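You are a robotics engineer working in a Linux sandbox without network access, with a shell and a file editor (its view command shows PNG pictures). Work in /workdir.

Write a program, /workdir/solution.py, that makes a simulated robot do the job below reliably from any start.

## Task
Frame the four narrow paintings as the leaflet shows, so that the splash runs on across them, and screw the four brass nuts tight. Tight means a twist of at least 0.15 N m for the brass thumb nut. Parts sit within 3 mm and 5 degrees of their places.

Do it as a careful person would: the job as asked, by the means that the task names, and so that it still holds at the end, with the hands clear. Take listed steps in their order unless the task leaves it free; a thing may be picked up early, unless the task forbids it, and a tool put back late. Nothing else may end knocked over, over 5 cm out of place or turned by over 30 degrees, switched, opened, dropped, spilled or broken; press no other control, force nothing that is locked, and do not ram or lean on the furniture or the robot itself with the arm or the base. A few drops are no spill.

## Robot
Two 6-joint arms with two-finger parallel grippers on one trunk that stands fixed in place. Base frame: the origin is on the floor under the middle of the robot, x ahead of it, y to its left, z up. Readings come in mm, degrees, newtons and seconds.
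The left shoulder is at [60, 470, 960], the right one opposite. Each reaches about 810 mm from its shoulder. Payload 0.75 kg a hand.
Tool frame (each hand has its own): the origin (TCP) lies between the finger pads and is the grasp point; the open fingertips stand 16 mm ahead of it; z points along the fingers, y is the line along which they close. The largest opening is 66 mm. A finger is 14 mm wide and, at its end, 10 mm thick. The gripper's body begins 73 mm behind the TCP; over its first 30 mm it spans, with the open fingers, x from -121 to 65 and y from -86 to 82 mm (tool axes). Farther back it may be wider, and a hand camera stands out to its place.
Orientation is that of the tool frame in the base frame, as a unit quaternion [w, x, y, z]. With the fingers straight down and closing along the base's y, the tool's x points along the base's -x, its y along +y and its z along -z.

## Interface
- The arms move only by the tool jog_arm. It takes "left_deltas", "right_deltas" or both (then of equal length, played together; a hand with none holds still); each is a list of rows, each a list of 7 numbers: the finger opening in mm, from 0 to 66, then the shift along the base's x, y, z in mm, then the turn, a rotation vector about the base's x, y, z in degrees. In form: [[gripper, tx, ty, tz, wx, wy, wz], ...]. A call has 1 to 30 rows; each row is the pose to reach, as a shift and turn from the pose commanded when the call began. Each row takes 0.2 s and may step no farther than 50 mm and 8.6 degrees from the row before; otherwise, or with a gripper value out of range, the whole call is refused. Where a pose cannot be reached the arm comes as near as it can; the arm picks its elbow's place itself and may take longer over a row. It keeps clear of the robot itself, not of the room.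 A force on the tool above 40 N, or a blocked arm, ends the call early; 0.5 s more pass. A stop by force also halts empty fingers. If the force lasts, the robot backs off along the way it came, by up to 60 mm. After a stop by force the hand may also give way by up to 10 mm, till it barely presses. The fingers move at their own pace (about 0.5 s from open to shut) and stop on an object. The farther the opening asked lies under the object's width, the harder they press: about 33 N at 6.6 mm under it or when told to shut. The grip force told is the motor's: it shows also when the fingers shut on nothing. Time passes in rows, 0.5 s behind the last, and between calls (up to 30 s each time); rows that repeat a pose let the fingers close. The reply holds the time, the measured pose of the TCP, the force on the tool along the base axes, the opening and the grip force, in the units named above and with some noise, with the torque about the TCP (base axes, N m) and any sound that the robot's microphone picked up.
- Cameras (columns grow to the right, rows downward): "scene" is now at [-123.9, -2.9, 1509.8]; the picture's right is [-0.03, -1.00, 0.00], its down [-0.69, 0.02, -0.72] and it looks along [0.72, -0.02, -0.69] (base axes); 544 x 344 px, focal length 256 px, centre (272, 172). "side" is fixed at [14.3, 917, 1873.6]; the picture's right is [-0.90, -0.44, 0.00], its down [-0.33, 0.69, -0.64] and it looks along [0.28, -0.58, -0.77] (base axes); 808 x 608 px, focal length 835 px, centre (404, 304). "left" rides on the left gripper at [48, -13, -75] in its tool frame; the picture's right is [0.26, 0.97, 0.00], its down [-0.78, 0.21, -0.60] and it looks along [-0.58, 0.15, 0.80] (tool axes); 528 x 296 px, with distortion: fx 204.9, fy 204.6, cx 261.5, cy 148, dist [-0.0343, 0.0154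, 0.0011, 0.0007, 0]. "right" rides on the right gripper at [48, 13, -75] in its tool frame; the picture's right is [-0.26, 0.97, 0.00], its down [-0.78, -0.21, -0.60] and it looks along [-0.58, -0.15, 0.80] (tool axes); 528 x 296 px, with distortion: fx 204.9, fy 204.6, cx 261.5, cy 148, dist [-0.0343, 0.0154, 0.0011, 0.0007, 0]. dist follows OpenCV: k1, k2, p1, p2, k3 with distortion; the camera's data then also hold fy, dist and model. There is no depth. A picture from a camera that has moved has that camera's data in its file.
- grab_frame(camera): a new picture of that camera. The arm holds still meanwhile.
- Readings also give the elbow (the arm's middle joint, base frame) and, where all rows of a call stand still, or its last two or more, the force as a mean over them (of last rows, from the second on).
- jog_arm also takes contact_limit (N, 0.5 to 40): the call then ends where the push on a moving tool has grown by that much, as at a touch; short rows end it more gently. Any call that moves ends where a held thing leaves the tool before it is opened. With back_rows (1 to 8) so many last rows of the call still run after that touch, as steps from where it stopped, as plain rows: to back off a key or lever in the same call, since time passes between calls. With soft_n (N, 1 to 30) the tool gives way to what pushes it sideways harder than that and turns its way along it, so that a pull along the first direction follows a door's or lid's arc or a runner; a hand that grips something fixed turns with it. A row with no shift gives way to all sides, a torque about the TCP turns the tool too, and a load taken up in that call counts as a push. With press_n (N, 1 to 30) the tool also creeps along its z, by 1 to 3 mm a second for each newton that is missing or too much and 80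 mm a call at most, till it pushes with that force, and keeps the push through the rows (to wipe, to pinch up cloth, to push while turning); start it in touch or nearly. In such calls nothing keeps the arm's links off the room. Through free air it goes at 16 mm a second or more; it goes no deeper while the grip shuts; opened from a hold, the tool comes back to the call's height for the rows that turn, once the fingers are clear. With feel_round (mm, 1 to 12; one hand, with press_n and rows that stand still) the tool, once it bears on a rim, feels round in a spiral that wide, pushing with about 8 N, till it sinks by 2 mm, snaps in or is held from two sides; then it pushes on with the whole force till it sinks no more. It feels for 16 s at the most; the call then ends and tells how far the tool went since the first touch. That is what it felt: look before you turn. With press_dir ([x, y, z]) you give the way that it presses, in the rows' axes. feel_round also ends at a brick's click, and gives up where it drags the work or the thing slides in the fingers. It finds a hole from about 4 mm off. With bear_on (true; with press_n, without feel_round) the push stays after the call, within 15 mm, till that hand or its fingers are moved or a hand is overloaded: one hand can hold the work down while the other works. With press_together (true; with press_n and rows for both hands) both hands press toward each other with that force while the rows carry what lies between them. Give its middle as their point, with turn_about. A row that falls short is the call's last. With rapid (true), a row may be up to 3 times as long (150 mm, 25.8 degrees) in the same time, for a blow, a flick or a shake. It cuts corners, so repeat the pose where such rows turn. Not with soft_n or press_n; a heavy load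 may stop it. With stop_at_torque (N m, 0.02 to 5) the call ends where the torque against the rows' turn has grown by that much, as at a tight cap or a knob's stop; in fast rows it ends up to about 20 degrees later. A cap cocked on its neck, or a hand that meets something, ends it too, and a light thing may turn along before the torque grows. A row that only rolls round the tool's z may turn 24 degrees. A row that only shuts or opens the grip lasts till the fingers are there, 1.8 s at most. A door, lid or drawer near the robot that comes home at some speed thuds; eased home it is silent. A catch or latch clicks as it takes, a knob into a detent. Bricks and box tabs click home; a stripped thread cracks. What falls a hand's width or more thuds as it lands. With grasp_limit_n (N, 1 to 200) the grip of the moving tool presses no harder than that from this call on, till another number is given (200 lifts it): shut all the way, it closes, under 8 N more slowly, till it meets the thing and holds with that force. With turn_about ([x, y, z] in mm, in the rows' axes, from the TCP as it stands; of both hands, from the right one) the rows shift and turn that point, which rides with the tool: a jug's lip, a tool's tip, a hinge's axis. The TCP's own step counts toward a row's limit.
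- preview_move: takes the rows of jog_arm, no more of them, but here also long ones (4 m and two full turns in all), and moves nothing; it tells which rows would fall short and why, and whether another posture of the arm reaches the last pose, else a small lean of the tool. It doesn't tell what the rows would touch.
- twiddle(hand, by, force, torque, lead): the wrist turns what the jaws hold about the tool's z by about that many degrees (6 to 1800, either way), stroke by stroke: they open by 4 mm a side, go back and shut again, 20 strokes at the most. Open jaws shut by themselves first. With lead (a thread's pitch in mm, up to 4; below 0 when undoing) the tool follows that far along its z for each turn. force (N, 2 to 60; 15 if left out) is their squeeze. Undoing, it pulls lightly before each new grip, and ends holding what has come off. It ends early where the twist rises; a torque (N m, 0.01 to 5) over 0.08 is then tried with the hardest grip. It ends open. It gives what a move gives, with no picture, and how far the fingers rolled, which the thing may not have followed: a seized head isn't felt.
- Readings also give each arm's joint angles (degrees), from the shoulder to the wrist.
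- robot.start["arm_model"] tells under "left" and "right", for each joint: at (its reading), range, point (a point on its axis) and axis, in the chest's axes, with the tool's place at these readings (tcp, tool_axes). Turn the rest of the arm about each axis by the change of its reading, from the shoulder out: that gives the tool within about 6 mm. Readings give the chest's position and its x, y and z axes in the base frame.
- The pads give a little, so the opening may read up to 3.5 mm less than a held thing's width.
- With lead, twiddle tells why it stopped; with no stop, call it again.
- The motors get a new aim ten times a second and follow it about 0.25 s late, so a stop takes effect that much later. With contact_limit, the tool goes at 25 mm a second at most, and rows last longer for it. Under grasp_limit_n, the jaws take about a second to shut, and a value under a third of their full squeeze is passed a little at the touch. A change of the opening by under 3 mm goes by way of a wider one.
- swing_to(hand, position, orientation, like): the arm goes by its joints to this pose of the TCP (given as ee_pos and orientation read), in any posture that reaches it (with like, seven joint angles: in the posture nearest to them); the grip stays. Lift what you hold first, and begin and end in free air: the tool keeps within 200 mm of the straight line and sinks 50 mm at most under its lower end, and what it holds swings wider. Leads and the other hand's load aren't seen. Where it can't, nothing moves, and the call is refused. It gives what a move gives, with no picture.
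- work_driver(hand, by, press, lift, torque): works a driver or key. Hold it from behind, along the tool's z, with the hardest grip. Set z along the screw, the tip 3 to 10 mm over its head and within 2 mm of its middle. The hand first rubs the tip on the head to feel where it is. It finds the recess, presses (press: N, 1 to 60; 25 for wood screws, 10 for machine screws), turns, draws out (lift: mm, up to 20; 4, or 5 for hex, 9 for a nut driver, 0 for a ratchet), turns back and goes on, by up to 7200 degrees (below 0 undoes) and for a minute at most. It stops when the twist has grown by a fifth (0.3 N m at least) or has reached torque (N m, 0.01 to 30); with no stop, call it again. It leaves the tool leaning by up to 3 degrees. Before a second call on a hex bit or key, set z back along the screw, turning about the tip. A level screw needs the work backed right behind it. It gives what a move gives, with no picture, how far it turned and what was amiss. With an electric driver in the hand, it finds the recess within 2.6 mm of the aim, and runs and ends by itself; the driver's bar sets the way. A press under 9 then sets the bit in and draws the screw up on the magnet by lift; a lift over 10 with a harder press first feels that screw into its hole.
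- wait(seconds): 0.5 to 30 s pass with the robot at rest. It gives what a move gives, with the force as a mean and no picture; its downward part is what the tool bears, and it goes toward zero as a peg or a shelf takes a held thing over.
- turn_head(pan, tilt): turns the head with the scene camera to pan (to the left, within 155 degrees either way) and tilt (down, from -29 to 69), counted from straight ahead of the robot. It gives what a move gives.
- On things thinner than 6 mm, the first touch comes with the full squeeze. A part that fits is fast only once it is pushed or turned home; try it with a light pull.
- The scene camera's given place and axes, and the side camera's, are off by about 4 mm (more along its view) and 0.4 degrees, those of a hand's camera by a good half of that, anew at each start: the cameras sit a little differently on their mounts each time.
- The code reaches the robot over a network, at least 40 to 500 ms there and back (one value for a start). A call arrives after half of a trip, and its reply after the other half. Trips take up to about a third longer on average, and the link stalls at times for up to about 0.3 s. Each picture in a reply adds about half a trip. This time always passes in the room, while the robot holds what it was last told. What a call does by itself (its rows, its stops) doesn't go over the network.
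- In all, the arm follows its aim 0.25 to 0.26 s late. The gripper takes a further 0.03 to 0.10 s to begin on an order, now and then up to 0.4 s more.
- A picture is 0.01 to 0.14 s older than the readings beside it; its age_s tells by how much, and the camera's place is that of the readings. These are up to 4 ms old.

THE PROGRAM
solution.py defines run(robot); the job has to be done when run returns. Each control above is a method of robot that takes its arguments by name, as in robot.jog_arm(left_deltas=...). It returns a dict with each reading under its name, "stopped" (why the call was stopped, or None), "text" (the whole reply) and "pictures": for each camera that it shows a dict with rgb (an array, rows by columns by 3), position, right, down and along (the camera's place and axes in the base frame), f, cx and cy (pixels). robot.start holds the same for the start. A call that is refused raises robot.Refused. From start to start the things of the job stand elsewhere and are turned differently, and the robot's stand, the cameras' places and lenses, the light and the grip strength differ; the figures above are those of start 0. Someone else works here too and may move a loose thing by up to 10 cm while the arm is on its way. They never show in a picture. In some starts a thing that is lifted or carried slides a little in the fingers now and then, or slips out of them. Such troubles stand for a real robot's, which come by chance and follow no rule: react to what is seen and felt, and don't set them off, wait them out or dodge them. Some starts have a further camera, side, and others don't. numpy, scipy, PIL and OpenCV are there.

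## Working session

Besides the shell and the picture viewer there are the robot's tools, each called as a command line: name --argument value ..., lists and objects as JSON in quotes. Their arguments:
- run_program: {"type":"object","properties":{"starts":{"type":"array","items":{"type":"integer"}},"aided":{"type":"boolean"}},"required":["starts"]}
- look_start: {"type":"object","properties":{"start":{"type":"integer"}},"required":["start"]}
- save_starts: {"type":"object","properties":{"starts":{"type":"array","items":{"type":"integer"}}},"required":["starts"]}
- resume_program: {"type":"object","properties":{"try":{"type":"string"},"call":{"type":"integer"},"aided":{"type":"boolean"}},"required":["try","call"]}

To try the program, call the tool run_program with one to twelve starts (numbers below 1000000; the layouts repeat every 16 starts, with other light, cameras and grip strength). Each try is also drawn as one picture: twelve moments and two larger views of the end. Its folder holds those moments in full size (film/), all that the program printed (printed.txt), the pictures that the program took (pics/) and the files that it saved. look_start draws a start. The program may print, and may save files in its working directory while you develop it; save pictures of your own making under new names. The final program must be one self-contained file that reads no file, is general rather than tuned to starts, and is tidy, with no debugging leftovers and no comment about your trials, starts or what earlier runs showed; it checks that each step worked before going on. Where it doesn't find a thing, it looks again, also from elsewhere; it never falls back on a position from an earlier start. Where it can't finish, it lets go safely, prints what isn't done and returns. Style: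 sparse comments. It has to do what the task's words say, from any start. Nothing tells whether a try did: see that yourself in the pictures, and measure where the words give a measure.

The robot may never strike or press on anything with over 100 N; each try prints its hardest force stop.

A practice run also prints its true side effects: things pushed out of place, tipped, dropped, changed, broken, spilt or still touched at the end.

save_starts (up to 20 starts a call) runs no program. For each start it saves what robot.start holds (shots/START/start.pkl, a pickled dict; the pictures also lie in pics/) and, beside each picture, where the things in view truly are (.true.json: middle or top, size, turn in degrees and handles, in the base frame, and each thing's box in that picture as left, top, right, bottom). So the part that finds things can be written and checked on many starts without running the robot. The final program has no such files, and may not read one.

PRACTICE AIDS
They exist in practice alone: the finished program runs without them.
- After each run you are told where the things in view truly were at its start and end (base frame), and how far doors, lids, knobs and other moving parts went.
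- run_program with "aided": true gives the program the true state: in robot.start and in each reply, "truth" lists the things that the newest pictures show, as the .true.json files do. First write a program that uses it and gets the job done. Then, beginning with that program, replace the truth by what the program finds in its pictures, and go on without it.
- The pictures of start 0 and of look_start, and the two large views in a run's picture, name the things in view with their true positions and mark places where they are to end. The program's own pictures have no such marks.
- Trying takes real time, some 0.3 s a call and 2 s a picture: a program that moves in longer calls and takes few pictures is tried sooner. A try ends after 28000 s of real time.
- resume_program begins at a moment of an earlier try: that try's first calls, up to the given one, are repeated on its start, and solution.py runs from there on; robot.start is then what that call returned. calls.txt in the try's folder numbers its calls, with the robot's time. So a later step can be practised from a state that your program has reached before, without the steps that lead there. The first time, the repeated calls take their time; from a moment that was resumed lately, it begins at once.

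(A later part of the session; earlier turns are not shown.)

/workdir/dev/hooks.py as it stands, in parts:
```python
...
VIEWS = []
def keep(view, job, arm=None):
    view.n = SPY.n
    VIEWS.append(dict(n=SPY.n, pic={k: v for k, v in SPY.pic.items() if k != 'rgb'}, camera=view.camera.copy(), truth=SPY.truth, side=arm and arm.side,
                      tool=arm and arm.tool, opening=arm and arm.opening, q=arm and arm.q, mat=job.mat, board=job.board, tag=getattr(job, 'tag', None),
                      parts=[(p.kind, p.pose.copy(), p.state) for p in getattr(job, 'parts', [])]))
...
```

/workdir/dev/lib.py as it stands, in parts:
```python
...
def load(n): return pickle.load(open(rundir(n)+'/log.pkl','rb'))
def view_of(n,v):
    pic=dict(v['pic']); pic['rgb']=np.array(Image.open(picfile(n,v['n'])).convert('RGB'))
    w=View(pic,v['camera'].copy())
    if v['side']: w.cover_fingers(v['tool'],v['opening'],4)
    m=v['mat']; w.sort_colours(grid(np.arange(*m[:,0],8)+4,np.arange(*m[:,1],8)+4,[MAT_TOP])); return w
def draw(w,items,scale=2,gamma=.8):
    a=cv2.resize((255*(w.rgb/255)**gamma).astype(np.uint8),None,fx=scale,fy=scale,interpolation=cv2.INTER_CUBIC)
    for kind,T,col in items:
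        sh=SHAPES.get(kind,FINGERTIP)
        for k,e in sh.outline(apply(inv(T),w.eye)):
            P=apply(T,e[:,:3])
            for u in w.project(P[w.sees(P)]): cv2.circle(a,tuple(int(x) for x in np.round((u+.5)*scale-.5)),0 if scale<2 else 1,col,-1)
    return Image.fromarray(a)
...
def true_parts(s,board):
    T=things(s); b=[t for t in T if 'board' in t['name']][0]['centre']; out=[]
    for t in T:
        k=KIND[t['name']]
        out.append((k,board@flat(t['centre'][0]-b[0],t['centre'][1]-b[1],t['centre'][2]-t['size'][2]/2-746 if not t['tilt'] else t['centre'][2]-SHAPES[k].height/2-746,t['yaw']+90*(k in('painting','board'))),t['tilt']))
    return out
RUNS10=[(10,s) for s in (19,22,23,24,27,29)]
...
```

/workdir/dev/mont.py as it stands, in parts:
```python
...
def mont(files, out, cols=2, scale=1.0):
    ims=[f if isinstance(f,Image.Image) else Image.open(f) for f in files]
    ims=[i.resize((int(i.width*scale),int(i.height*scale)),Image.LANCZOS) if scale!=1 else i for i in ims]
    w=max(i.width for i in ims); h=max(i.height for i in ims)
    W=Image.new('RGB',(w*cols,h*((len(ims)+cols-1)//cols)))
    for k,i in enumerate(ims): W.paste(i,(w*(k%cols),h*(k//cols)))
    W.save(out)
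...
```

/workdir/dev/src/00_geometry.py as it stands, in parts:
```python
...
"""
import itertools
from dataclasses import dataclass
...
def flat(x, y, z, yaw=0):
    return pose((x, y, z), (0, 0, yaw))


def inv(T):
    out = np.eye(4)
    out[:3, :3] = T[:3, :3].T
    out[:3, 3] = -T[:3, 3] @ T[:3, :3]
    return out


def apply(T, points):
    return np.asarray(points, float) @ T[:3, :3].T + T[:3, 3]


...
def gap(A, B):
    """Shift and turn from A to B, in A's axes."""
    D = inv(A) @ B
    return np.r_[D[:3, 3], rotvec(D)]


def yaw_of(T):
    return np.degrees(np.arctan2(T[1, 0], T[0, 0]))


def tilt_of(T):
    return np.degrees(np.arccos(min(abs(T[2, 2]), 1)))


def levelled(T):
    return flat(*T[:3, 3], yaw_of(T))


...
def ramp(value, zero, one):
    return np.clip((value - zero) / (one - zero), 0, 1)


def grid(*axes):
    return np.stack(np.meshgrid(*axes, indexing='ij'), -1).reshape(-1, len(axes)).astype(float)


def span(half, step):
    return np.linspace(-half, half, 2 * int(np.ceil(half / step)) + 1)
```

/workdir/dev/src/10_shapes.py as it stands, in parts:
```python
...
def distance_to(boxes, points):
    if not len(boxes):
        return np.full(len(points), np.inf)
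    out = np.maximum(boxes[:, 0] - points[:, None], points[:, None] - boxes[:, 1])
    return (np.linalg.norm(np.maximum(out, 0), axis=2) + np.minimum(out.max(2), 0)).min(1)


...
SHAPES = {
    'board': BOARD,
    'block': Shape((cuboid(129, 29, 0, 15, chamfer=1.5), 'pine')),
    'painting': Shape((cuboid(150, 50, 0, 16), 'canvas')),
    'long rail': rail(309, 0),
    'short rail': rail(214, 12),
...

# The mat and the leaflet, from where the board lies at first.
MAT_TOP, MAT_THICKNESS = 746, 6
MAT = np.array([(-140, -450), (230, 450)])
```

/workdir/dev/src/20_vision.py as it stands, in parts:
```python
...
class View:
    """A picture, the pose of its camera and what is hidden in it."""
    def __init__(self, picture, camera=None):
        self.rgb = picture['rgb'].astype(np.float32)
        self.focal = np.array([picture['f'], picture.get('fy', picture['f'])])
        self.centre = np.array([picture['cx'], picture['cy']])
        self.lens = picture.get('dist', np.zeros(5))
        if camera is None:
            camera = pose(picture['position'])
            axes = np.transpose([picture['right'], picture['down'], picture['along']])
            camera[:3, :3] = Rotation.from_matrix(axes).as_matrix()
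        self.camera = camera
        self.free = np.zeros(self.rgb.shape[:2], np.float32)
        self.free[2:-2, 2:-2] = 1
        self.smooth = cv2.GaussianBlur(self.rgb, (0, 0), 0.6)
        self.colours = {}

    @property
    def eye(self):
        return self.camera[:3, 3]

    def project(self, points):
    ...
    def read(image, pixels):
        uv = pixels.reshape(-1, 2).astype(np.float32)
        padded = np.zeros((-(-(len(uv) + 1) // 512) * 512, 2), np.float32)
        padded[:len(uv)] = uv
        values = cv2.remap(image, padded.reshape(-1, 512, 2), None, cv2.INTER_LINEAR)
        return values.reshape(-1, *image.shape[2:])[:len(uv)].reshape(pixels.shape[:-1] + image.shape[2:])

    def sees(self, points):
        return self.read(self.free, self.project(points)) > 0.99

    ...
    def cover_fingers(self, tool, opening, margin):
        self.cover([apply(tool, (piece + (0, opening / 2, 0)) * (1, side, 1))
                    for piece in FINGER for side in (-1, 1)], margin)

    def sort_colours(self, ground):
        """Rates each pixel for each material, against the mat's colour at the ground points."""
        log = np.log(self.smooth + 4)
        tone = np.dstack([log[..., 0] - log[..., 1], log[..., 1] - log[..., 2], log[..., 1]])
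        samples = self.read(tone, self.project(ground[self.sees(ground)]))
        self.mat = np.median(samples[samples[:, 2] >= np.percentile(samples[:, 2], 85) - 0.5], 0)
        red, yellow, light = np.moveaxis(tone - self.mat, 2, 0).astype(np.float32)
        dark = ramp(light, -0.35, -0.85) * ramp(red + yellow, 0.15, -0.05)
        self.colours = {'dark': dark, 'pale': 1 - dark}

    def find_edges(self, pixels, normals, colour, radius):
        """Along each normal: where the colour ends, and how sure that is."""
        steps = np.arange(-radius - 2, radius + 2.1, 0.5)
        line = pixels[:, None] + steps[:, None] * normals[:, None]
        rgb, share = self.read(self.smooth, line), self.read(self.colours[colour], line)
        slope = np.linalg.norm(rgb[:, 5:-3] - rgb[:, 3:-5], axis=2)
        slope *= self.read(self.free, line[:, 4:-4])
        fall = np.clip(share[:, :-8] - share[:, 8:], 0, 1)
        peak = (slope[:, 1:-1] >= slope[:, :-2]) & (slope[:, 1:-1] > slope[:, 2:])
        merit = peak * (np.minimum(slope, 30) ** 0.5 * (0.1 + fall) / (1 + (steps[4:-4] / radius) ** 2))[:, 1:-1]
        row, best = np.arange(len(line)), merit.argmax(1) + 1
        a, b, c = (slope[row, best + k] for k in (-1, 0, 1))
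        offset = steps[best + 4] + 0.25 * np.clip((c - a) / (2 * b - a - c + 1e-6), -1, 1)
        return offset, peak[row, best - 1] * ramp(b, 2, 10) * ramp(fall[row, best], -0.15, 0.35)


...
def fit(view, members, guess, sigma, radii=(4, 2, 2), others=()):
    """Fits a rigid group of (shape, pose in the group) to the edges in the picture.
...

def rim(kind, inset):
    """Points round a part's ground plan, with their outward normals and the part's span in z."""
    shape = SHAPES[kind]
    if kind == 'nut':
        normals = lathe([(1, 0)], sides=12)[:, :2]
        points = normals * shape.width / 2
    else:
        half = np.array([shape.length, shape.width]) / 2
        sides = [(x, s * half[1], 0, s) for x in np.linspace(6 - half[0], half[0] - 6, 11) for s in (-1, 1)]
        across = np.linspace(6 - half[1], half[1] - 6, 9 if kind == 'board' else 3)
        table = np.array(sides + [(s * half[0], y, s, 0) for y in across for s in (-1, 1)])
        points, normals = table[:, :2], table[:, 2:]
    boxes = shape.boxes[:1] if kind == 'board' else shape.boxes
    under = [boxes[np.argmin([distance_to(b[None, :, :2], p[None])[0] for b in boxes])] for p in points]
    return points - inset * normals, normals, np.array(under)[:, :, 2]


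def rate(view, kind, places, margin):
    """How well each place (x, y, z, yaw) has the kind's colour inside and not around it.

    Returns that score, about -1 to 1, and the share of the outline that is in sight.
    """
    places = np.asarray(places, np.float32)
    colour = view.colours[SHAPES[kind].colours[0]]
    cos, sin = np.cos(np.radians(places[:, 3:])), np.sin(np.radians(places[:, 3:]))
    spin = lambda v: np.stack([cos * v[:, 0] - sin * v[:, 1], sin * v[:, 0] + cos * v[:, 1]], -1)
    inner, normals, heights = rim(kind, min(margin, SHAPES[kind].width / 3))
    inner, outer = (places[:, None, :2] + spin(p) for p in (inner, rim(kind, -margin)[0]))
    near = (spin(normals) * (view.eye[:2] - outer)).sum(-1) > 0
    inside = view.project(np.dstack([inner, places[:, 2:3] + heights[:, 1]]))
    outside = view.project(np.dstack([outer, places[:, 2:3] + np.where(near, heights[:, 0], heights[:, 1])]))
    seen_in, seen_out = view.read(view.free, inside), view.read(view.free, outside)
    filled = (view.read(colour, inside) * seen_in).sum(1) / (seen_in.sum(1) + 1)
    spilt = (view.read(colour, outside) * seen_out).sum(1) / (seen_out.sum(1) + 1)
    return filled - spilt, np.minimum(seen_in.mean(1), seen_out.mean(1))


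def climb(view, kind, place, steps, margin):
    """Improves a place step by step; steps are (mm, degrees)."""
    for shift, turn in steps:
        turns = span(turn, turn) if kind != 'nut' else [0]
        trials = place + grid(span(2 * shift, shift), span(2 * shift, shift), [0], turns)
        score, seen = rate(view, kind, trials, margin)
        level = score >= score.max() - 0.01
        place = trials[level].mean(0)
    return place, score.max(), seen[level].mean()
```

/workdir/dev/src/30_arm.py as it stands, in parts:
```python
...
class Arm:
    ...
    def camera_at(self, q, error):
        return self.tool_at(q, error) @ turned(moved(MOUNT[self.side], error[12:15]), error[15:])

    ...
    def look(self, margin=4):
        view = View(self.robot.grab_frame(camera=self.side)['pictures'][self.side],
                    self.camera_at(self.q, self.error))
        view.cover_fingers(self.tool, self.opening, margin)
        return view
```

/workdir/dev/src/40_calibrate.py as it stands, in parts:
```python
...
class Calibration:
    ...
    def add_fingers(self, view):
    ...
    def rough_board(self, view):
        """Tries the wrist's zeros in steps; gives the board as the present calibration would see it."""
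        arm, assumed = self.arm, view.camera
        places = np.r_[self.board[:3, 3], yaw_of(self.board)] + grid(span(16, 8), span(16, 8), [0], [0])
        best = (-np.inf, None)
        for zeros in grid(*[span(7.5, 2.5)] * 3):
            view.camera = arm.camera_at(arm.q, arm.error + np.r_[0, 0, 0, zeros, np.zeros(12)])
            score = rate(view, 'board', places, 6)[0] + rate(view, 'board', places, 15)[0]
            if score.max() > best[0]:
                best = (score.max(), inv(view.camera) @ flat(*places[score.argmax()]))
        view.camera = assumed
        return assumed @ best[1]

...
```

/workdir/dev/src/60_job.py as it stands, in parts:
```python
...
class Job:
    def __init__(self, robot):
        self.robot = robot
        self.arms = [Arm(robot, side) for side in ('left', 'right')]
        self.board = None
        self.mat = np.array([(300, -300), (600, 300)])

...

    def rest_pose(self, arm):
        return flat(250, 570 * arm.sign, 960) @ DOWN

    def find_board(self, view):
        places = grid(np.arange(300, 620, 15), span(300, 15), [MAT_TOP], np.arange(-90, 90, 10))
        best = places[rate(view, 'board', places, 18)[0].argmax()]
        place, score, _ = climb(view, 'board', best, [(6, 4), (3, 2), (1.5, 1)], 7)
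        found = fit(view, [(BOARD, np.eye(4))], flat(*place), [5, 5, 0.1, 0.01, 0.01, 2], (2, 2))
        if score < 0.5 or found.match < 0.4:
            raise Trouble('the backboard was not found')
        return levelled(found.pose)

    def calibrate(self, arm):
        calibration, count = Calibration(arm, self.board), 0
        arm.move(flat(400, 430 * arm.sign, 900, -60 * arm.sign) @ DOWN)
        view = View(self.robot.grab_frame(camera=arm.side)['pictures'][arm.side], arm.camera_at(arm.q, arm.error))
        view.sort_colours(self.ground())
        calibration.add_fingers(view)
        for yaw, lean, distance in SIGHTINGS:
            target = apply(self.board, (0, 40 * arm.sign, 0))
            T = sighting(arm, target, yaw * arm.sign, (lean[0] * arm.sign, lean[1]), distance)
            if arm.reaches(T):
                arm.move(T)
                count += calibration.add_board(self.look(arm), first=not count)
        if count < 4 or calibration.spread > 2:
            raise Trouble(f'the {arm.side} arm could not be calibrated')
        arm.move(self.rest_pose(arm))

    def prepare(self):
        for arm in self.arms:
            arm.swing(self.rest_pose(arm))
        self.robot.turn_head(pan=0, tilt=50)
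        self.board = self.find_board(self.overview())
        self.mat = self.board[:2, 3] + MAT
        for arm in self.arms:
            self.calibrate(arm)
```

View /workdir/pics/m.png

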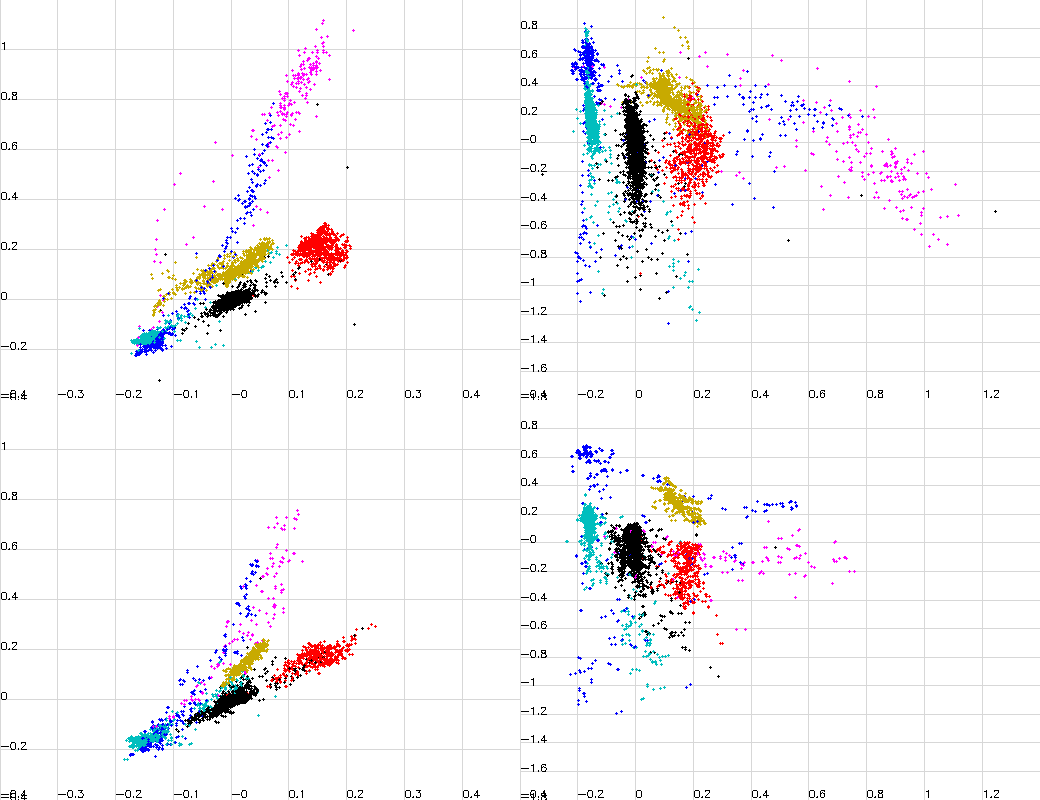

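```bash
cd /workdir/dev; rm -f ../pics/m.png; python - <<'E'
s=open('src/20_vision.py').read()
a=s.index("    def sort_colours"); b=s.index("    def find_edges")
s=s[:a]+'''    def mat_tint(self, ground):
        """The commonest tint at the ground points that are not dark, and how many have it."""
        tones = self.read(self.tone, self.project(ground[self.sees(ground)]))
        if len(tones) < 50:
            return 0, None
        tints = tones[tones[:, 2] > np.percentile(tones[:, 2], 85) - 0.7, :2]
        alike = np.linalg.norm(tints[::len(tints) // 200 + 1, None] - tints, axis=2) < 0.035
        most = alike[alike.sum(1).argmax()]
        return most.sum(), np.median(tints[most], 0)

    def sort_colours(self, tint, ground):
        """Rates each pixel for each material, against the mat's tint and brightness."""
        tones = self.read(self.tone, self.project(ground[self.sees(ground)])) - (*tint, 0)
        levels = np.r_[tones[np.linalg.norm(tones[:, :2], axis=1) < 0.05, 2],
                       tones[np.linalg.norm(tones[:, :2] + 0.155, axis=1) < 0.05, 2] - 0.2]
        level = np.median(levels[levels > 4.4]) if (levels > 4.4).sum() > 30 else 5
        red, yellow, light = np.moveaxis(self.tone - (*tint, level), 2, 0).astype(np.float32)
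        golden = yellow - red
        grey = ramp(red + yellow, -0.1, -0.2) * ramp(golden, 0.09, 0.05)
        dark = ramp(light, -0.35, -0.85) * ramp(red + yellow, 0.15, -0.05)
        gold = ramp(golden, 0.17, 0.3)
        self.colours = {
            'dark': dark,
            'pale': 1 - dark,
            'brass': gold,
            'pine': ramp(golden, 0.04, 0.085) * ramp(golden, 0.3, 0.22) * ramp(red, 0.11, 0.085) * (1 - dark),
            'rail': ramp(red, 0.045, 0.095) * ramp(golden, 0.24, 0.15),
            'canvas': np.minimum(grey * (0.35 + 0.65 * ramp(light, 0.28, 0.48)) + ramp(golden, 0.06, 0.2)
                                 * ramp(red - 0.3 * golden, 0.02, -0.02) + ramp(light, -0.2, -0.6) * grey, 1),
        }

'''+s[b:]
s=s.replace("""        self.colours = {}
""","""        log = np.log(self.smooth + 4)
        self.tone = np.dstack([log[..., 0] - log[..., 1], log[..., 1] - log[..., 2], log[..., 1]])
        self.colours = {}
""")
s=s.replace("""    seen_in, seen_out = view.read(view.free, inside), view.read(view.free, outside)
""","""    weights = np.where(abs(normals[:, 0]) > 0.99, 2.5, 1) if kind != 'nut' else np.ones(len(normals))
    seen_in, seen_out = view.read(view.free, inside) * weights, view.read(view.free, outside) * weights
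""").replace("np.minimum(seen_in.mean(1), seen_out.mean(1))","np.minimum(seen_in.sum(1), seen_out.sum(1)) / weights.sum()")
s=s.replace("def rim(kind, inset):","@functools.cache\ndef rim(kind, inset):")
open('src/20_vision.py','w').write(s)
s=open('src/00_geometry.py').read().replace("import itertools","import functools\nimport itertools")
open('src/00_geometry.py','w').write(s)
s=open('src/10_shapes.py').read()
s=s.replace("""# The mat and the leaflet, from where the board lies at first.
MAT_TOP, MAT_THICKNESS = 746, 6
MAT = np.array([(-140, -450), (230, 450)])
""","""COUNTS = {'painting': 4, 'long rail': 2, 'short rail': 2, 'block': 4, 'nut': 4}
MAT_TOP, TABLE_TOP = 746, 740
BENCH = np.array([(265, -740), (820, 740)])
""")
s+='''@dataclass(eq=False)
class Part:
    kind: str
    pose: np.ndarray
    state: str = 'loose'
    panel: int = None

    @property
    def shape(self):
        return SHAPES[self.kind]


def spine(kind, T):
    """Points along a part's middle line, in plan."""
    shape = SHAPES[kind]
    return apply(T, grid(span((shape.length - shape.width) / 2, 5), [0], [0]))[:, :2]


def apart(kind, T, other, U):
    """About how much room there is between two parts, in plan."""
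    nearest = np.linalg.norm(spine(kind, T)[:, None] - spine(other, U), axis=2).min()
    return nearest - (SHAPES[kind].width + SHAPES[other].width) / 2


'''
open('src/10_shapes.py','w').write(s)
E
cat > src/45_bench.py <<'E'
# ---------------------------------------------------------------- the workbench

class Bench:
    """The mat and the standing leaflet, which lie round the place where the board is at first."""

    def __init__(self, board):
        self.origin = flat(*board[:2, 3], 0)
        self.mat = board[:2, 3] + np.array([(-140, -450), (230, 450)])
        self.leaflet = apply(self.origin, [(x, y, z) for x, z in ((249, 741), (396, 1005), (440, 741))
                                           for y in (-212, 212)])

    def inside_mat(self, points):
        """How far the points are inside the mat's edge."""
        return -distance_to(self.mat[None], np.asarray(points)[:, :2])

    def height(self, points):
        return np.where(self.inside_mat(points) > 0, MAT_TOP, TABLE_TOP)

    def ground(self, corners, step=8):
        points = grid(np.arange(*corners[:, 0], step), np.arange(*corners[:, 1], step))
        return np.c_[points, self.height(points)]

    def from_leaflet(self, points):
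        planes = ConvexHull(self.leaflet).equations
        return (points @ planes[:, :3].T + planes[:, 3]).max(1)

    def detect(self, view, kind, area, taken, count):
        """The best places in the area for up to count parts, off those taken: (score, pose)."""
        shape, coarse = SHAPES[kind], view.eye[2] > 1200
        step = 3 if kind == 'nut' else 6
        centres = self.ground(area, step)
        tops = centres + (0, 0, shape.height)
        colour = view.read(view.colours[shape.colours[0]], view.project(tops))
        centres = centres[((colour > 0.5) | ~view.sees(tops)) & (self.from_leaflet(centres) > 5)]
        for other, U in taken:
            near = distance_to(SHAPES[other].boxes[:, :, :2], apply(inv(U), centres)[:, :2])
            centres = centres[near > shape.width / 2 - 6]
        yaws = [0] if kind == 'nut' else np.arange(0, 180, 900 / shape.length)
        if not len(centres):
            return []
        scores = np.array([np.prod(self.credit(*rate(view, kind, np.c_[centres, np.full(len(centres), yaw)], 8)), 0)
                           for yaw in yaws])
        places = np.c_[centres, np.asarray(yaws)[scores.argmax(0)]]
        scores, found = scores.max(0), []
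        for _ in range(count + 4):
            if scores.max() < 0.2:
                break
            best = places[scores.argmax()]
            scores[np.linalg.norm(places[:, :2] - best[:2], axis=1) < max(shape.width * 0.7, 18)] = 0
            turn = 300 / shape.length
            place, score, seen = climb(view, kind, best, [(2.5, turn), (1.2, turn / 2)], 5 if coarse else 3)
            found.append((np.prod(self.credit(score, seen)), flat(*place)))
        chosen = []
        for score, T in sorted(found, key=lambda f: -f[0]):
            rivals = list(taken) + [(kind, U) for _, U in chosen]
            if score > 0.3 and all(apart(kind, T, *rival) > -7 for rival in rivals):
                chosen.append((score, T))
        return chosen[:count]

    @staticmethod
    def credit(score, seen):
        return score, ramp(seen, 0.15, 0.5)


E
python - <<'E'
s=open('/workdir/dev/src/60_job.py').read()
a=s.index("        self.mat = np.array([(300"); b=s.index("    def rest_pose")
s=s[:a]+'''        self.bench = Bench(flat(450, 0, 0))
        self.tints = {}

    # ------------------------------------------------------------ looking

    def sorted_colours(self, view, camera):
        seen = view.mat_tint(self.bench.ground(self.bench.mat))
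        self.tints[camera] = max(self.tints.get(camera, (1, (0.14, 0.17))), seen, key=lambda t: t[0])
        view.sort_colours(self.tints[camera][1], self.bench.ground(BENCH))
        return view

    def look(self, arm, margin=4):
        return self.sorted_colours(arm.look(margin), arm.side)

    def overview(self):
        return self.sorted_colours(View(self.robot.grab_frame(camera='scene')['pictures']['scene']), 'scene')

'''+s[b:]
s=s.replace("""        view = View(self.robot.grab_frame(camera=arm.side)['pictures'][arm.side], arm.camera_at(arm.q, arm.error))
        view.sort_colours(self.ground())
        calibration.add_fingers(view)
""","""        calibration.add_fingers(self.look(arm, margin=None))
""").replace("self.mat = self.board[:2, 3] + MAT","self.bench = Bench(self.board)")
open('/workdir/dev/src/60_job.py','w').write(s)
s=open('/workdir/dev/src/30_arm.py').read()
s=s.replace("        view.cover_fingers(self.tool, self.opening, margin)","        if margin is not None:\n            view.cover_fingers(self.tool, self.opening, margin)")
open('/workdir/dev/src/30_arm.py','w').write(s)
s=open('/workdir/dev/hooks.py').read()
s=s.replace("def keep(view, job, arm=None):","def keep(view, job, arm=None, margin=4):").replace("mat=job.mat,","mat=job.bench.mat, tint=job.tints[arm.side if arm else 'scene'][1],")
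open('/workdir/dev/hooks.py','w').write(s)
s=open('/workdir/dev/lib.py').read()
s=s.replace("""    m=v['mat']; w.sort_colours(grid(np.arange(*m[:,0],8)+4,np.arange(*m[:,1],8)+4,[MAT_TOP])); return w""","""    w.bench=b=Bench(flat(*(v['mat'][0]+(140,450)),0)); key=(n,v['side'])
    TINTS[key]=max(TINTS.get(key,(1,(.14,.17))),w.mat_tint(b.ground(b.mat)),key=lambda t:t[0])
    w.sort_colours(v.get('tint',TINTS[key][1]),b.ground(BENCH)); return w""").replace("def view_of","TINTS={}\ndef view_of")
open('/workdir/dev/lib.py','w').write(s)
E
cat > t_survey.py <<'E'
exec(open('dev/lib.py').read())
import time
ims=[]
def test(w,bench,B,s):
    P=true_parts(s,B); taken=[('board',B)]; o=''; t=time.time(); items=[]
    for k,c in COUNTS.items():
        F=bench.detect(w,k,BENCH,taken,c+1); taken+=[(k,T) for _,T in F[:c]]; o+=' |'+k[:5]
        for i,(sc,T) in enumerate(F):
            d=min((np.linalg.norm((T-U)[:2,3]),(yaw_of(T)-yaw_of(U)+90)%180-90) for kk,U,_ in P if kk==k)
            o+=' %s%.2f(%.0f%s)'%('X'*(i>=c),sc,d[0],'' if k=='nut' or abs(d[1])<2 else ',%.0fd'%d[1]); items.append((k,T,(255,0,0) if i<c else (0,0,255)))
    print(s,'%.1fs'%(time.time()-t),o); ims.append(draw(w,items,1).crop((80,110,480,290)).resize((800,360),Image.LANCZOS))
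for n in RUNS10:
    D=load(n); v=[v for v in D['views'] if not v['side']][1]; w=view_of(n,v); test(w,w.bench,v['board'],n[1])
mont(ims,'pics/m.png',2)
E
cd ..; python dev/t_survey.py
```

```text
Traceback (most recent call last):
  File "/workdir/dev/t_survey.py", line 13, in <module>
    D=load(n); v=[v for v in D['views'] if not v['side']][1]; w=view_of(n,v); test(w,w.bench,v['board'],n[1])
                                                                              ~~~~^^^^^^^^^^^^^^^^^^^^^^^^^^^
  File "/workdir/dev/t_survey.py", line 7, in test
    F=bench.detect(w,k,BENCH,taken,c+1); taken+=[(k,T) for _,T in F[:c]]; o+=' |'+k[:5]
  File "<string>", line 738, in detect
  File "<string>", line 738, in <genexpr>
  File "<string>", line 212, in apart
  File "<string>", line 207, in spine
  File "<string>", line 95, in span
ValueError: Number of samples, -17, must be non-negative.
```

View /workdir/pics/m.png

```text
The path /workdir/pics/m.png does not exist. Please provide a valid path.
```

```bash
cd /workdir; rm -f pics/m.png; python - <<'E'
s=open('dev/src/10_shapes.py').read()
a=s.index("def spine(")
s=s[:a]+'''def plan_distance(kind, T, points):
    """How far the points are outside a part's ground plan."""
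    half = np.array([SHAPES[kind].length, SHAPES[kind].width]) / 2
    return distance_to(np.array([[-half, half]]), apply(inv(T), points)[:, :2])


@functools.cache
def plan_points(kind):
    points = grid(span(SHAPES[kind].length / 2, 6), span(SHAPES[kind].width / 2, 6), [0])
    return points[np.linalg.norm(points, axis=1) < 12] if kind == 'nut' else points


def apart(kind, T, other, U):
    """The room between two parts in plan; below zero where they overlap."""
    return plan_distance(other, U, apply(T, plan_points(kind))).min()


'''
open('dev/src/10_shapes.py','w').write(s)
s=open('dev/src/45_bench.py').read()
s=s.replace("""            near = distance_to(SHAPES[other].boxes[:, :, :2], apply(inv(U), centres)[:, :2])
            centres = centres[near > shape.width / 2 - 6]
""","""            centres = centres[plan_distance(other, U, centres) > shape.width / 2 - 6]
""").replace("*rival) > -7","*rival) > -6")
open('dev/src/45_bench.py','w').write(s)
E
python dev/t_survey.py
```

```text
19 1.7s  |paint 0.86(3) 0.71(2) 0.68(4,4d) 0.63(7) X0.31(265,-8d) |long  0.74(3) 0.71(3) X0.59(372,-90d) |short 0.97(5) 0.93(2) |block 0.95(2) 0.94(1) 0.94(3) 0.86(6) |nut 0.92(239) 0.91(2) 0.90(6) 0.84(12)
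22 1.7s  |paint 0.82(6) 0.80(3) 0.73(3) 0.72(6) |long  0.71(2) 0.67(3) X0.60(378,-89d) |short 0.97(6) 0.94(5) |block 0.92(4) 0.91(3) 0.84(2) 0.68(3,3d) |nut 0.92(4) 0.91(73) 0.90(5) 0.87(4)
23 1.6s  |paint 0.93(2) 0.86(5) 0.73(1) 0.57(6) X0.33(202,35d) |long  0.94(5) 0.87(3) X0.66(466,87d) |short 0.96(2) 0.92(0) |block 0.92(8) 0.89(3) 0.86(5) 0.78(5,5d) |nut 0.92(10) 0.91(7) 0.88(84) 0.87(15)
24 2.1s  |paint 0.91(3) 0.74(1) 0.70(10) 0.68(7) |long  0.75(449,-89d) 0.74(1) X0.74(251,-69d) |short 0.95(6) |block 0.95(3) 0.95(11) 0.92(4) 0.91(3) |nut 0.92(4) 0.92(2) 0.92(179) 0.92(3)
27 1.9s  |paint 0.88(2) 0.83(3) 0.82(2) 0.68(3) |long  0.76(2) 0.71(4) X0.70(403,-89d) |short 0.95(1) 0.94(5) |block 0.95(1) 0.92(1) 0.92(0) 0.86(1) |nut 0.92(10) 0.92(10) 0.91(132) 0.66(17) X0.64(1084)
29 2.0s  |paint 0.91(2) 0.85(4) 0.73(2) 0.51(1,4d) |long  0.72(1) 0.71(1) X0.60(375,-89d) |short 0.96(6,-2d) 0.94(3) |block 0.84(2) 0.79(3) 0.73(7) 0.72(3,4d) X0.41(316,-20d) |nut 0.92(120) 0.92(5) 0.89(6) 0.89(6) X0.61(1053)
```

View /workdir/pics/m.png

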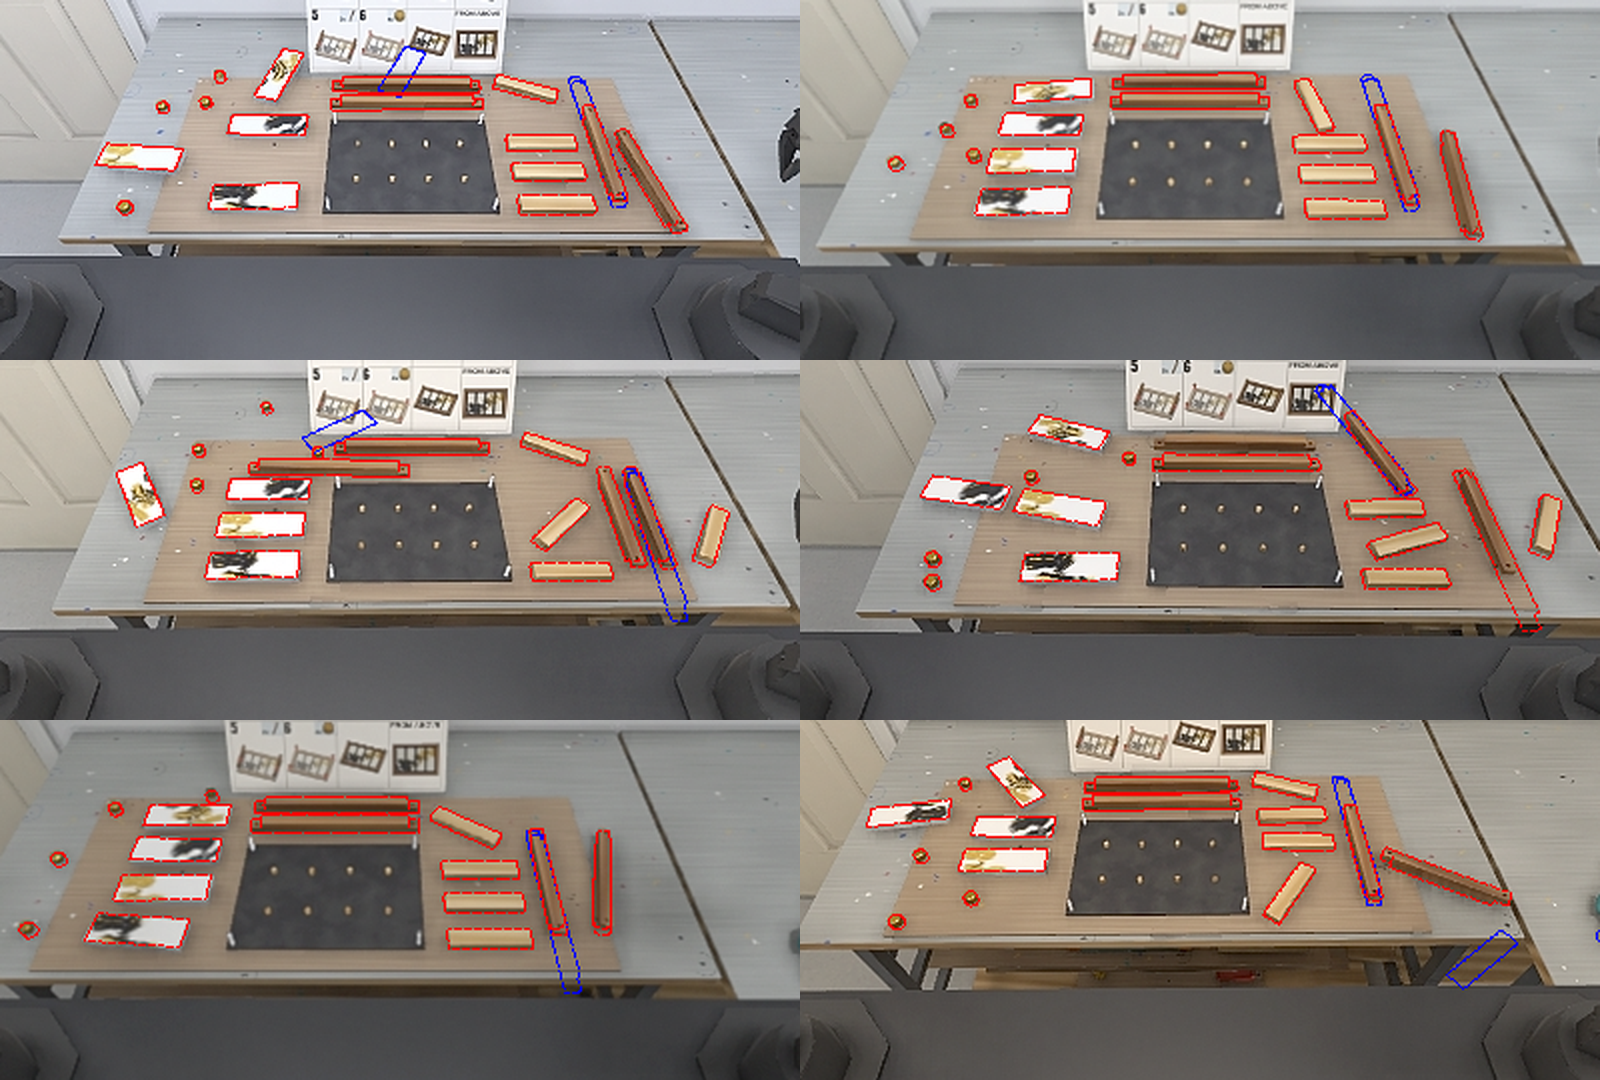

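```bash
cd /workdir; rm -f pics/m.png; python - <<'E'
s=open('dev/src/45_bench.py').read()
a=s.index("    def detect(")
s=s[:a]+'''    def candidates(self, view, kind, area, taken, count):
        """Places in the area that look like a part of the kind: (score, kind, pose)."""
        shape = SHAPES[kind]
        centres = self.ground(area, 3 if kind == 'nut' else 6)
        tops = centres + (0, 0, shape.height)
        colour = view.read(view.colours[shape.colours[0]], view.project(tops))
        centres = centres[((colour > 0.5) | ~view.sees(tops)) & (self.from_leaflet(centres) > 5)]
        for other, U in taken:
            centres = centres[plan_distance(other, U, centres) > shape.width / 2 - 6]
        if not len(centres):
            return
        yaws = np.arange(0, 1 if kind == 'nut' else 180, 900 / shape.length)
        scores = np.array([rate(view, kind, np.c_[centres, np.full(len(centres), yaw)], 8) for yaw in yaws])
        places, scores = np.c_[centres, yaws[scores.argmax(0)]], scores.max(0)
        for _ in range(count + 5):
            if scores.max() < 0.2:
                return
            best, turn = places[scores.argmax()], 300 / shape.length
            scores[np.linalg.norm(places[:, :2] - best[:2], axis=1) < max(shape.width * 0.7, 18)] = 0
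            place, score = climb(view, kind, best, [(2.5, turn), (1.2, turn / 2)], 5 if view.eye[2] > 1200 else 3)
            yield score, kind, flat(*place)

    def detect(self, view, counts, area, taken=()):
        """Up to counts[kind] parts of each kind, clear of each other and of the taken (kind, pose)."""
        found = []
        for group in (['painting'], ['long rail', 'short rail', 'block'], ['nut']):
            offers = [offer for kind in group if counts.get(kind)
                      for offer in self.candidates(view, kind, area, list(taken) + found, counts[kind])]
            for score, kind, T in sorted(offers, key=lambda offer: -offer[0]):
                if (score > 0.36 and sum(k == kind for k, _ in found) < counts[kind]
                        and all(apart(kind, T, *rival) > -6 for rival in list(taken) + found)):
                    found.append((kind, T))
        return found

    def refine(self, view, kind, T, others):
        """Fits a loose part's pose; at the mat's edge it may lie aslant."""
        inside = self.inside_mat(apply(T, plan_points(kind)))
        lean = 0.3 if inside.min() > 4 or inside.max() < -4 else 1
        tilts = np.minimum(lean ** 3 * 350 / np.array([SHAPES[kind].width, SHAPES[kind].length]), 8) + 0.2
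        return fit(view, [(SHAPES[kind], np.eye(4))], T, [4, 4, 3.5 * lean, *tilts, 0.01 if kind == 'nut' else 3],
                   (6, 4, 2, 2), others)


'''
s=s.replace("        self.leaflet =","        self.area = board[:2, 3] + np.array([(-140, -660), (400, 660)])\n        self.leaflet =")
open('dev/src/45_bench.py','w').write(s)
s=open('dev/src/20_vision.py').read()
s=s.replace("""    \"\"\"How well each place (x, y, z, yaw) has the kind's colour inside and not around it.

    Returns that score, about -1 to 1, and the share of the outline that is in sight.
    \"\"\"""","""    \"\"\"How well each place (x, y, z, yaw) has the kind's colour inside and not around it, up to 1.\"\"\"""")
s=s.replace("return filled - spilt, np.minimum(seen_in.sum(1), seen_out.sum(1)) / weights.sum()","return (filled - spilt) * ramp(np.minimum(seen_in.sum(1), seen_out.sum(1)) / weights.sum(), 0.1, 0.35)")
s=s.replace("score, seen = rate(view, kind, trials, margin)","score = rate(view, kind, trials, margin)").replace("return place, score.max(), seen[level].mean()","return place, score.max()")
s=s.replace("gold = ramp(golden, 0.17, 0.3)","gold = ramp(golden, 0.17, 0.3) * ramp(red, -0.2, -0.12)")
open('dev/src/20_vision.py','w').write(s)
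s=open('dev/src/40_calibrate.py').read().replace("places, 6)[0] +","places, 6) +").replace("places, 15)[0]","places, 15)")
open('dev/src/40_calibrate.py','w').write(s)
s=open('dev/src/60_job.py').read().replace("places, 18)[0].argmax()","places, 18).argmax()").replace("place, score, _ = climb","place, score = climb").replace("ground(BENCH)","ground(self.bench.area)")
open('dev/src/60_job.py','w').write(s)
s=open('dev/src/10_shapes.py').read().replace("BENCH = np.array([(265, -740), (820, 740)])\n","")
open('dev/src/10_shapes.py','w').write(s)
s=open('dev/lib.py').read().replace("ground(BENCH)","ground(b.area)")
open('dev/lib.py','w').write(s)
E
cat > dev/t_local.py <<'E'
exec(open('dev/lib.py').read())
import time
ims=[]; art=[]; R={}
for n in RUNS10:
    D=load(n); V=D['views']; B=V[-1]['board']; P=true_parts(n[1],B)
    w=view_of(n,[v for v in V if not v['side']][1]); S=w.bench.detect(w,COUNTS,w.bench.area,[('board',B)])
    if len(S)!=16: print(n,'survey',len(S))
    for v in V:
        if not v['side']: continue
        w=view_of(n,v)
        if not v['tag']: continue
        k=v['tag'][0]; c=apply(v['tool'],(-25*(v['tag'][1]=='look'),0,100))
        near=lambda L:min((x for x in L if x[0]==k),key=lambda x:np.linalg.norm(x[1][:2,3]-c[:2]))
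        _,U,tilt=near(P); c=U[:3,3]; G=near(S)[1]; oth=[(kk,T) for kk,T in S if T is not G]+[('board',B)]
        F=w.bench.detect(w,{k:1},G[:2,3]+np.array([(-24,-24),(25,25)]),oth)
        if not F: print(n[1],v['n'],v['tag'],'NOT FOUND'); ims.append(draw(w,[(k,G,(0,0,255))],1)); continue
        f=w.bench.refine(w,k,F[0][1],[(SHAPES[kk],T) for kk,T in oth]); T=f.pose
        if np.cos(np.radians(yaw_of(T)-yaw_of(v['tool'])))<0: T=T@flat(0,0,0,180)
        d=-gap(levelled(T),U)[:3]; d0=gap(T,F[0][1])[:3]
        R.setdefault(v['tag'],[]).append(np.r_[d,f.match,f.seen,tilt_of(T)-tilt])
        if abs(d[:2]).max()>3 or f.match<.7 or abs(tilt_of(T)-tilt)>4: print(n[1],v['n'],v['tag'],d,'m %.2f s %d tilt %.0f/%d'%(f.match,f.seen,tilt_of(T),tilt)); ims.append(draw(w,[(k,T,(255,0,0))],1))
        if k=='painting' and v['tag'][1]=='look': art.append((n,w,T))
for k,r in R.items(): print(k,len(r),np.median(r,0),np.percentile(abs(r-np.median(r,0)),75,axis=0))
mont(ims[:12],'pics/m.png',3)
E
python dev/t_local.py
```

```text
19 60 ('nut', 'look') [ 1.31 -2.38 -3.22] m 0.92 s 75 tilt 11/31
19 62 ('nut', 'low') [ 2.2  -1.94 -1.92] m 0.96 s 115 tilt 18/31
19 87 ('block', 'look') [-3.52 -0.16 -1.41] m 0.98 s 308 tilt 0/0
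23 58 ('nut', 'look') [-3.33 -0.39  0.18] m 0.99 s 79 tilt 0/0
23 68 ('nut', 'look') [-3.72  0.89 -0.27] m 1.00 s 88 tilt 0/0
23 70 ('nut', 'low') [-4.84  0.93 -0.08] m 0.98 s 95 tilt 0/0
24 76 ('short rail', 'low') [-14.25  -9.29  -1.15] m 0.89 s 297 tilt 0/0
24 86 ('long rail', 'look') [-3.53  3.68  1.48] m 0.69 s 453 tilt 1/0
24 90 ('long rail', 'look') [-3.42  1.94  0.12] m 0.99 s 449 tilt 0/0
27 57 ('long rail', 'look') [-5.6  -1.07  0.34] m 0.97 s 454 tilt 0/0
27 67 ('nut', 'look') [ 0.41 -1.28 -1.36] m 0.90 s 78 tilt 12/23
27 69 ('nut', 'low') [ 1.06 -1.16 -0.56] m 0.92 s 112 tilt 13/23
29 52 ('nut', 'look') [-0.97 -0.65 -0.84] m 0.99 s 77 tilt 8/0
29 78 ('short rail', 'look') [-6.57 -1.27 -1.73] m 0.98 s 378 tilt 1/3
29 91 ('block', 'low') [-23.49   0.13   1.52] m 0.85 s 159 tilt 0/0
('painting', 'look') 22 [ -0.04   0.02  -0.22   0.97 387.76   0.19] [ 0.93  0.97  0.79  0.03 32.14  0.46]
('nut', 'look') 16 [-0.26  0.04 -0.06  0.98 79.58  0.04] [1.35 0.88 0.24 0.05 4.22 0.02]
('nut', 'low') 12 [ -0.2    0.31  -0.29   0.96 119.54   0.06] [ 1.4   0.93  0.47  0.05 15.32  0.04]
('block', 'look') 20 [ -0.99  -0.19  -0.08   0.97 325.06   0.08] [ 1.19  1.18  0.7   0.03 14.8   0.26]
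('block', 'low') 9 [ -0.16  -0.23   0.99   0.94 356.48   0.05] [ 0.81  1.36  0.62  0.08 46.51  0.38]
('short rail', 'look') 10 [ -1.22  -0.24  -0.86   1.   360.38   0.56] [ 2.45  0.59  0.75  0.   20.3   0.56]
('short rail', 'low') 4 [ -2.44  -0.24  -1.11   0.94 375.84   0.56] [ 5.82  3.23  0.16  0.08 41.51  0.54]
('long rail', 'look') 10 [ -1.88  -0.1   -0.01   0.98 451.22   0.37] [ 1.63  1.65  0.52  0.01 27.07  0.25]
('painting', 'low') 2 [ -0.92  -1.03  -0.5    0.97 372.11   0.11] [ 0.14  0.7   0.53  0.02 22.6   0.08]
('long rail', 'low') 1 [ -2.76  -1.45  -0.31   0.98 447.25   0.07] [0. 0. 0. 0. 0. 0.]
```

View /workdir/pics/m.png

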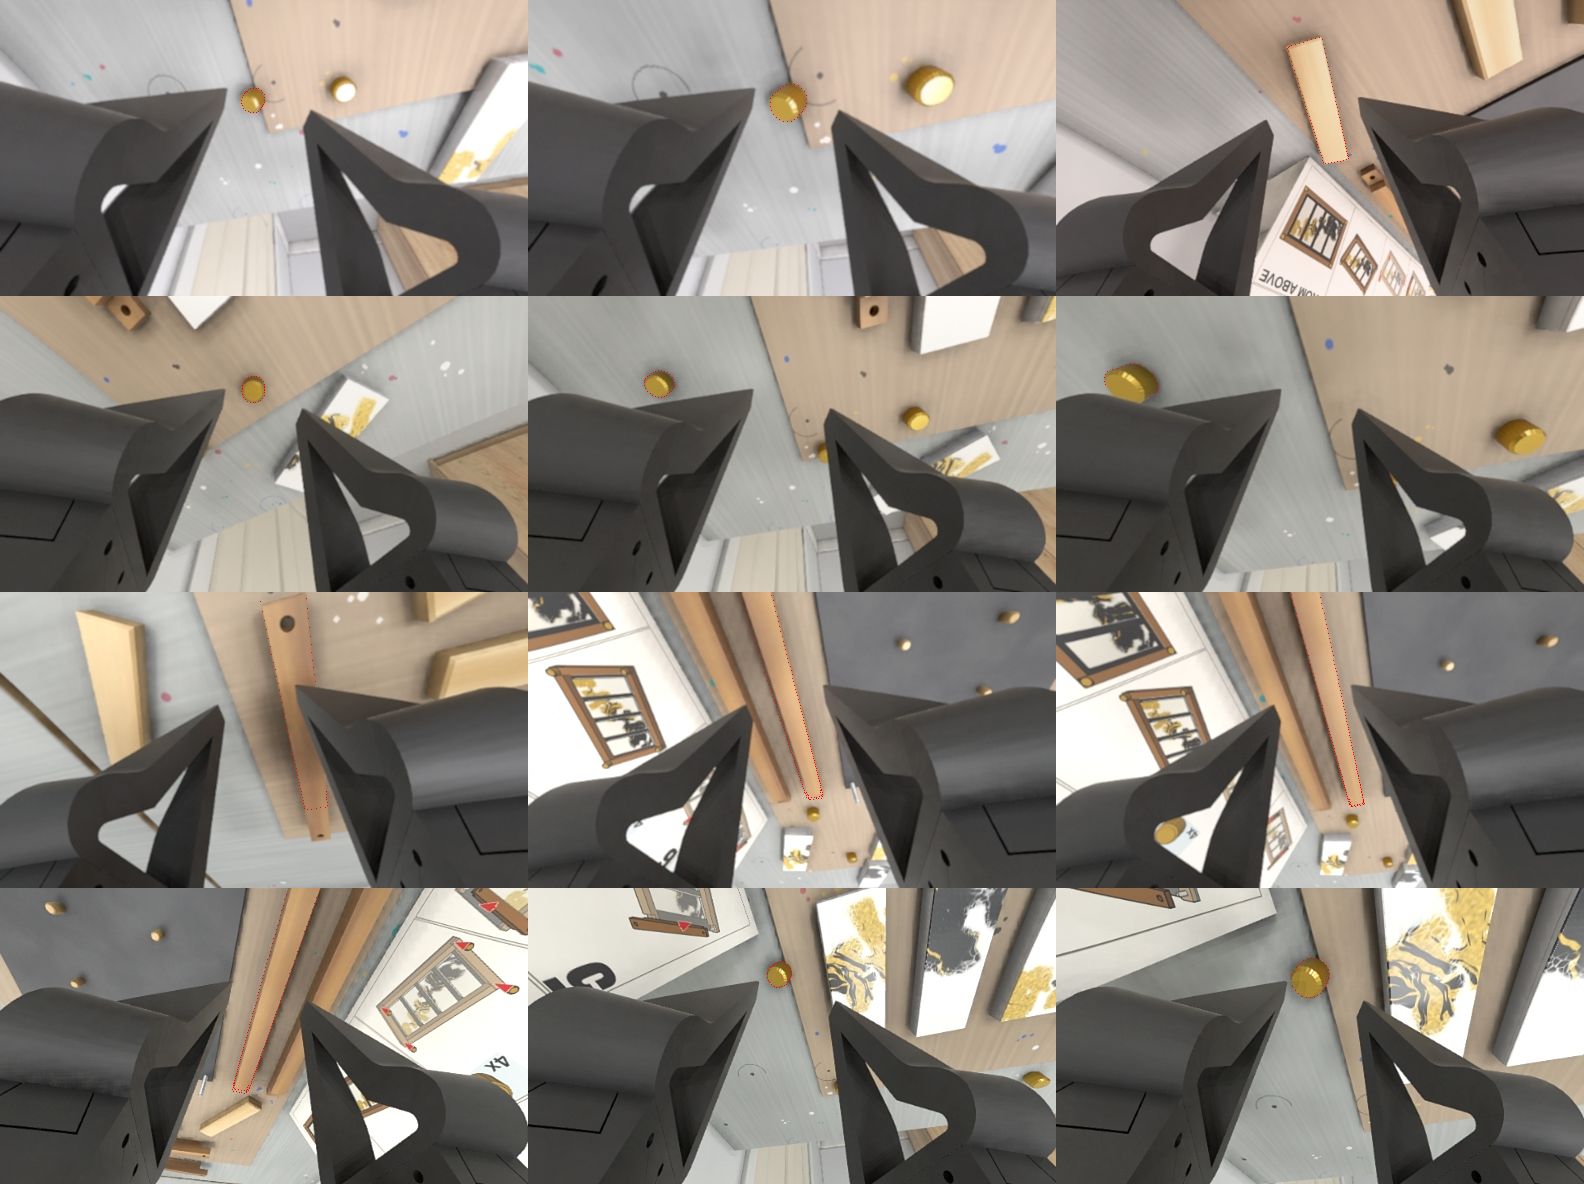

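```bash
cd /workdir; rm -f pics/m.png; python - <<'E'
s=open('dev/src/20_vision.py').read()
s=s.replace("""            'brass': gold,
""","""            'gold': gold,
            'brass': np.maximum(gold, cv2.morphologyEx(gold, cv2.MORPH_CLOSE, np.ones((27, 27))) * ramp(light, 0.25, 0.4)),
""")
open('dev/src/20_vision.py','w').write(s)
s=open('dev/t_local.py').read()
s=s[:s.index('for k,r in R.items()')].replace("print(n[1],v['n'],v['tag'],d,","(n[1],v['n'],v['tag'],d,")+'''
A=[]
for n,w,T in art:
    P=apply(T,grid(np.linspace(75,-75,300),np.linspace(25,-25,100),[16])); 
    if w.sees(P).mean()<.93: continue
    uv=w.project(P); A.append((n,w.read(w.rgb,uv).reshape(300,100,3),w.read(w.colours['gold'],uv).reshape(300,100),w.read(w.colours['dark'],uv).reshape(300,100),T))
pickle.dump(A,open('dev/art.pkl','wb'))
print([(a[0][1],round(float(a[2].mean()),2),round(float(a[3].mean()),2)) for a in A])
mont([Image.fromarray(np.pad(a[1],((0,4),(0,10),(0,0))).astype(np.uint8)) for a in A[:14]],'pics/m.png',14)
'''
open('/tmp/a.py','w').write(s)
E
python /tmp/a.py
```

```text
[(19, 0.24, 0.0), (19, 0.24, 0.02), (22, 0.04, 0.2), (22, 0.26, 0.0), (23, 0.04, 0.21), (23, 0.27, 0.0), (23, 0.26, 0.02), (23, 0.01, 0.22), (24, 0.28, 0.03), (27, 0.03, 0.2), (27, 0.27, 0.0), (27, 0.01, 0.17), (27, 0.27, 0.03), (29, 0.27, 0.0), (29, 0.01, 0.21), (29, 0.05, 0.2), (29, 0.29, 0.03)]
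```

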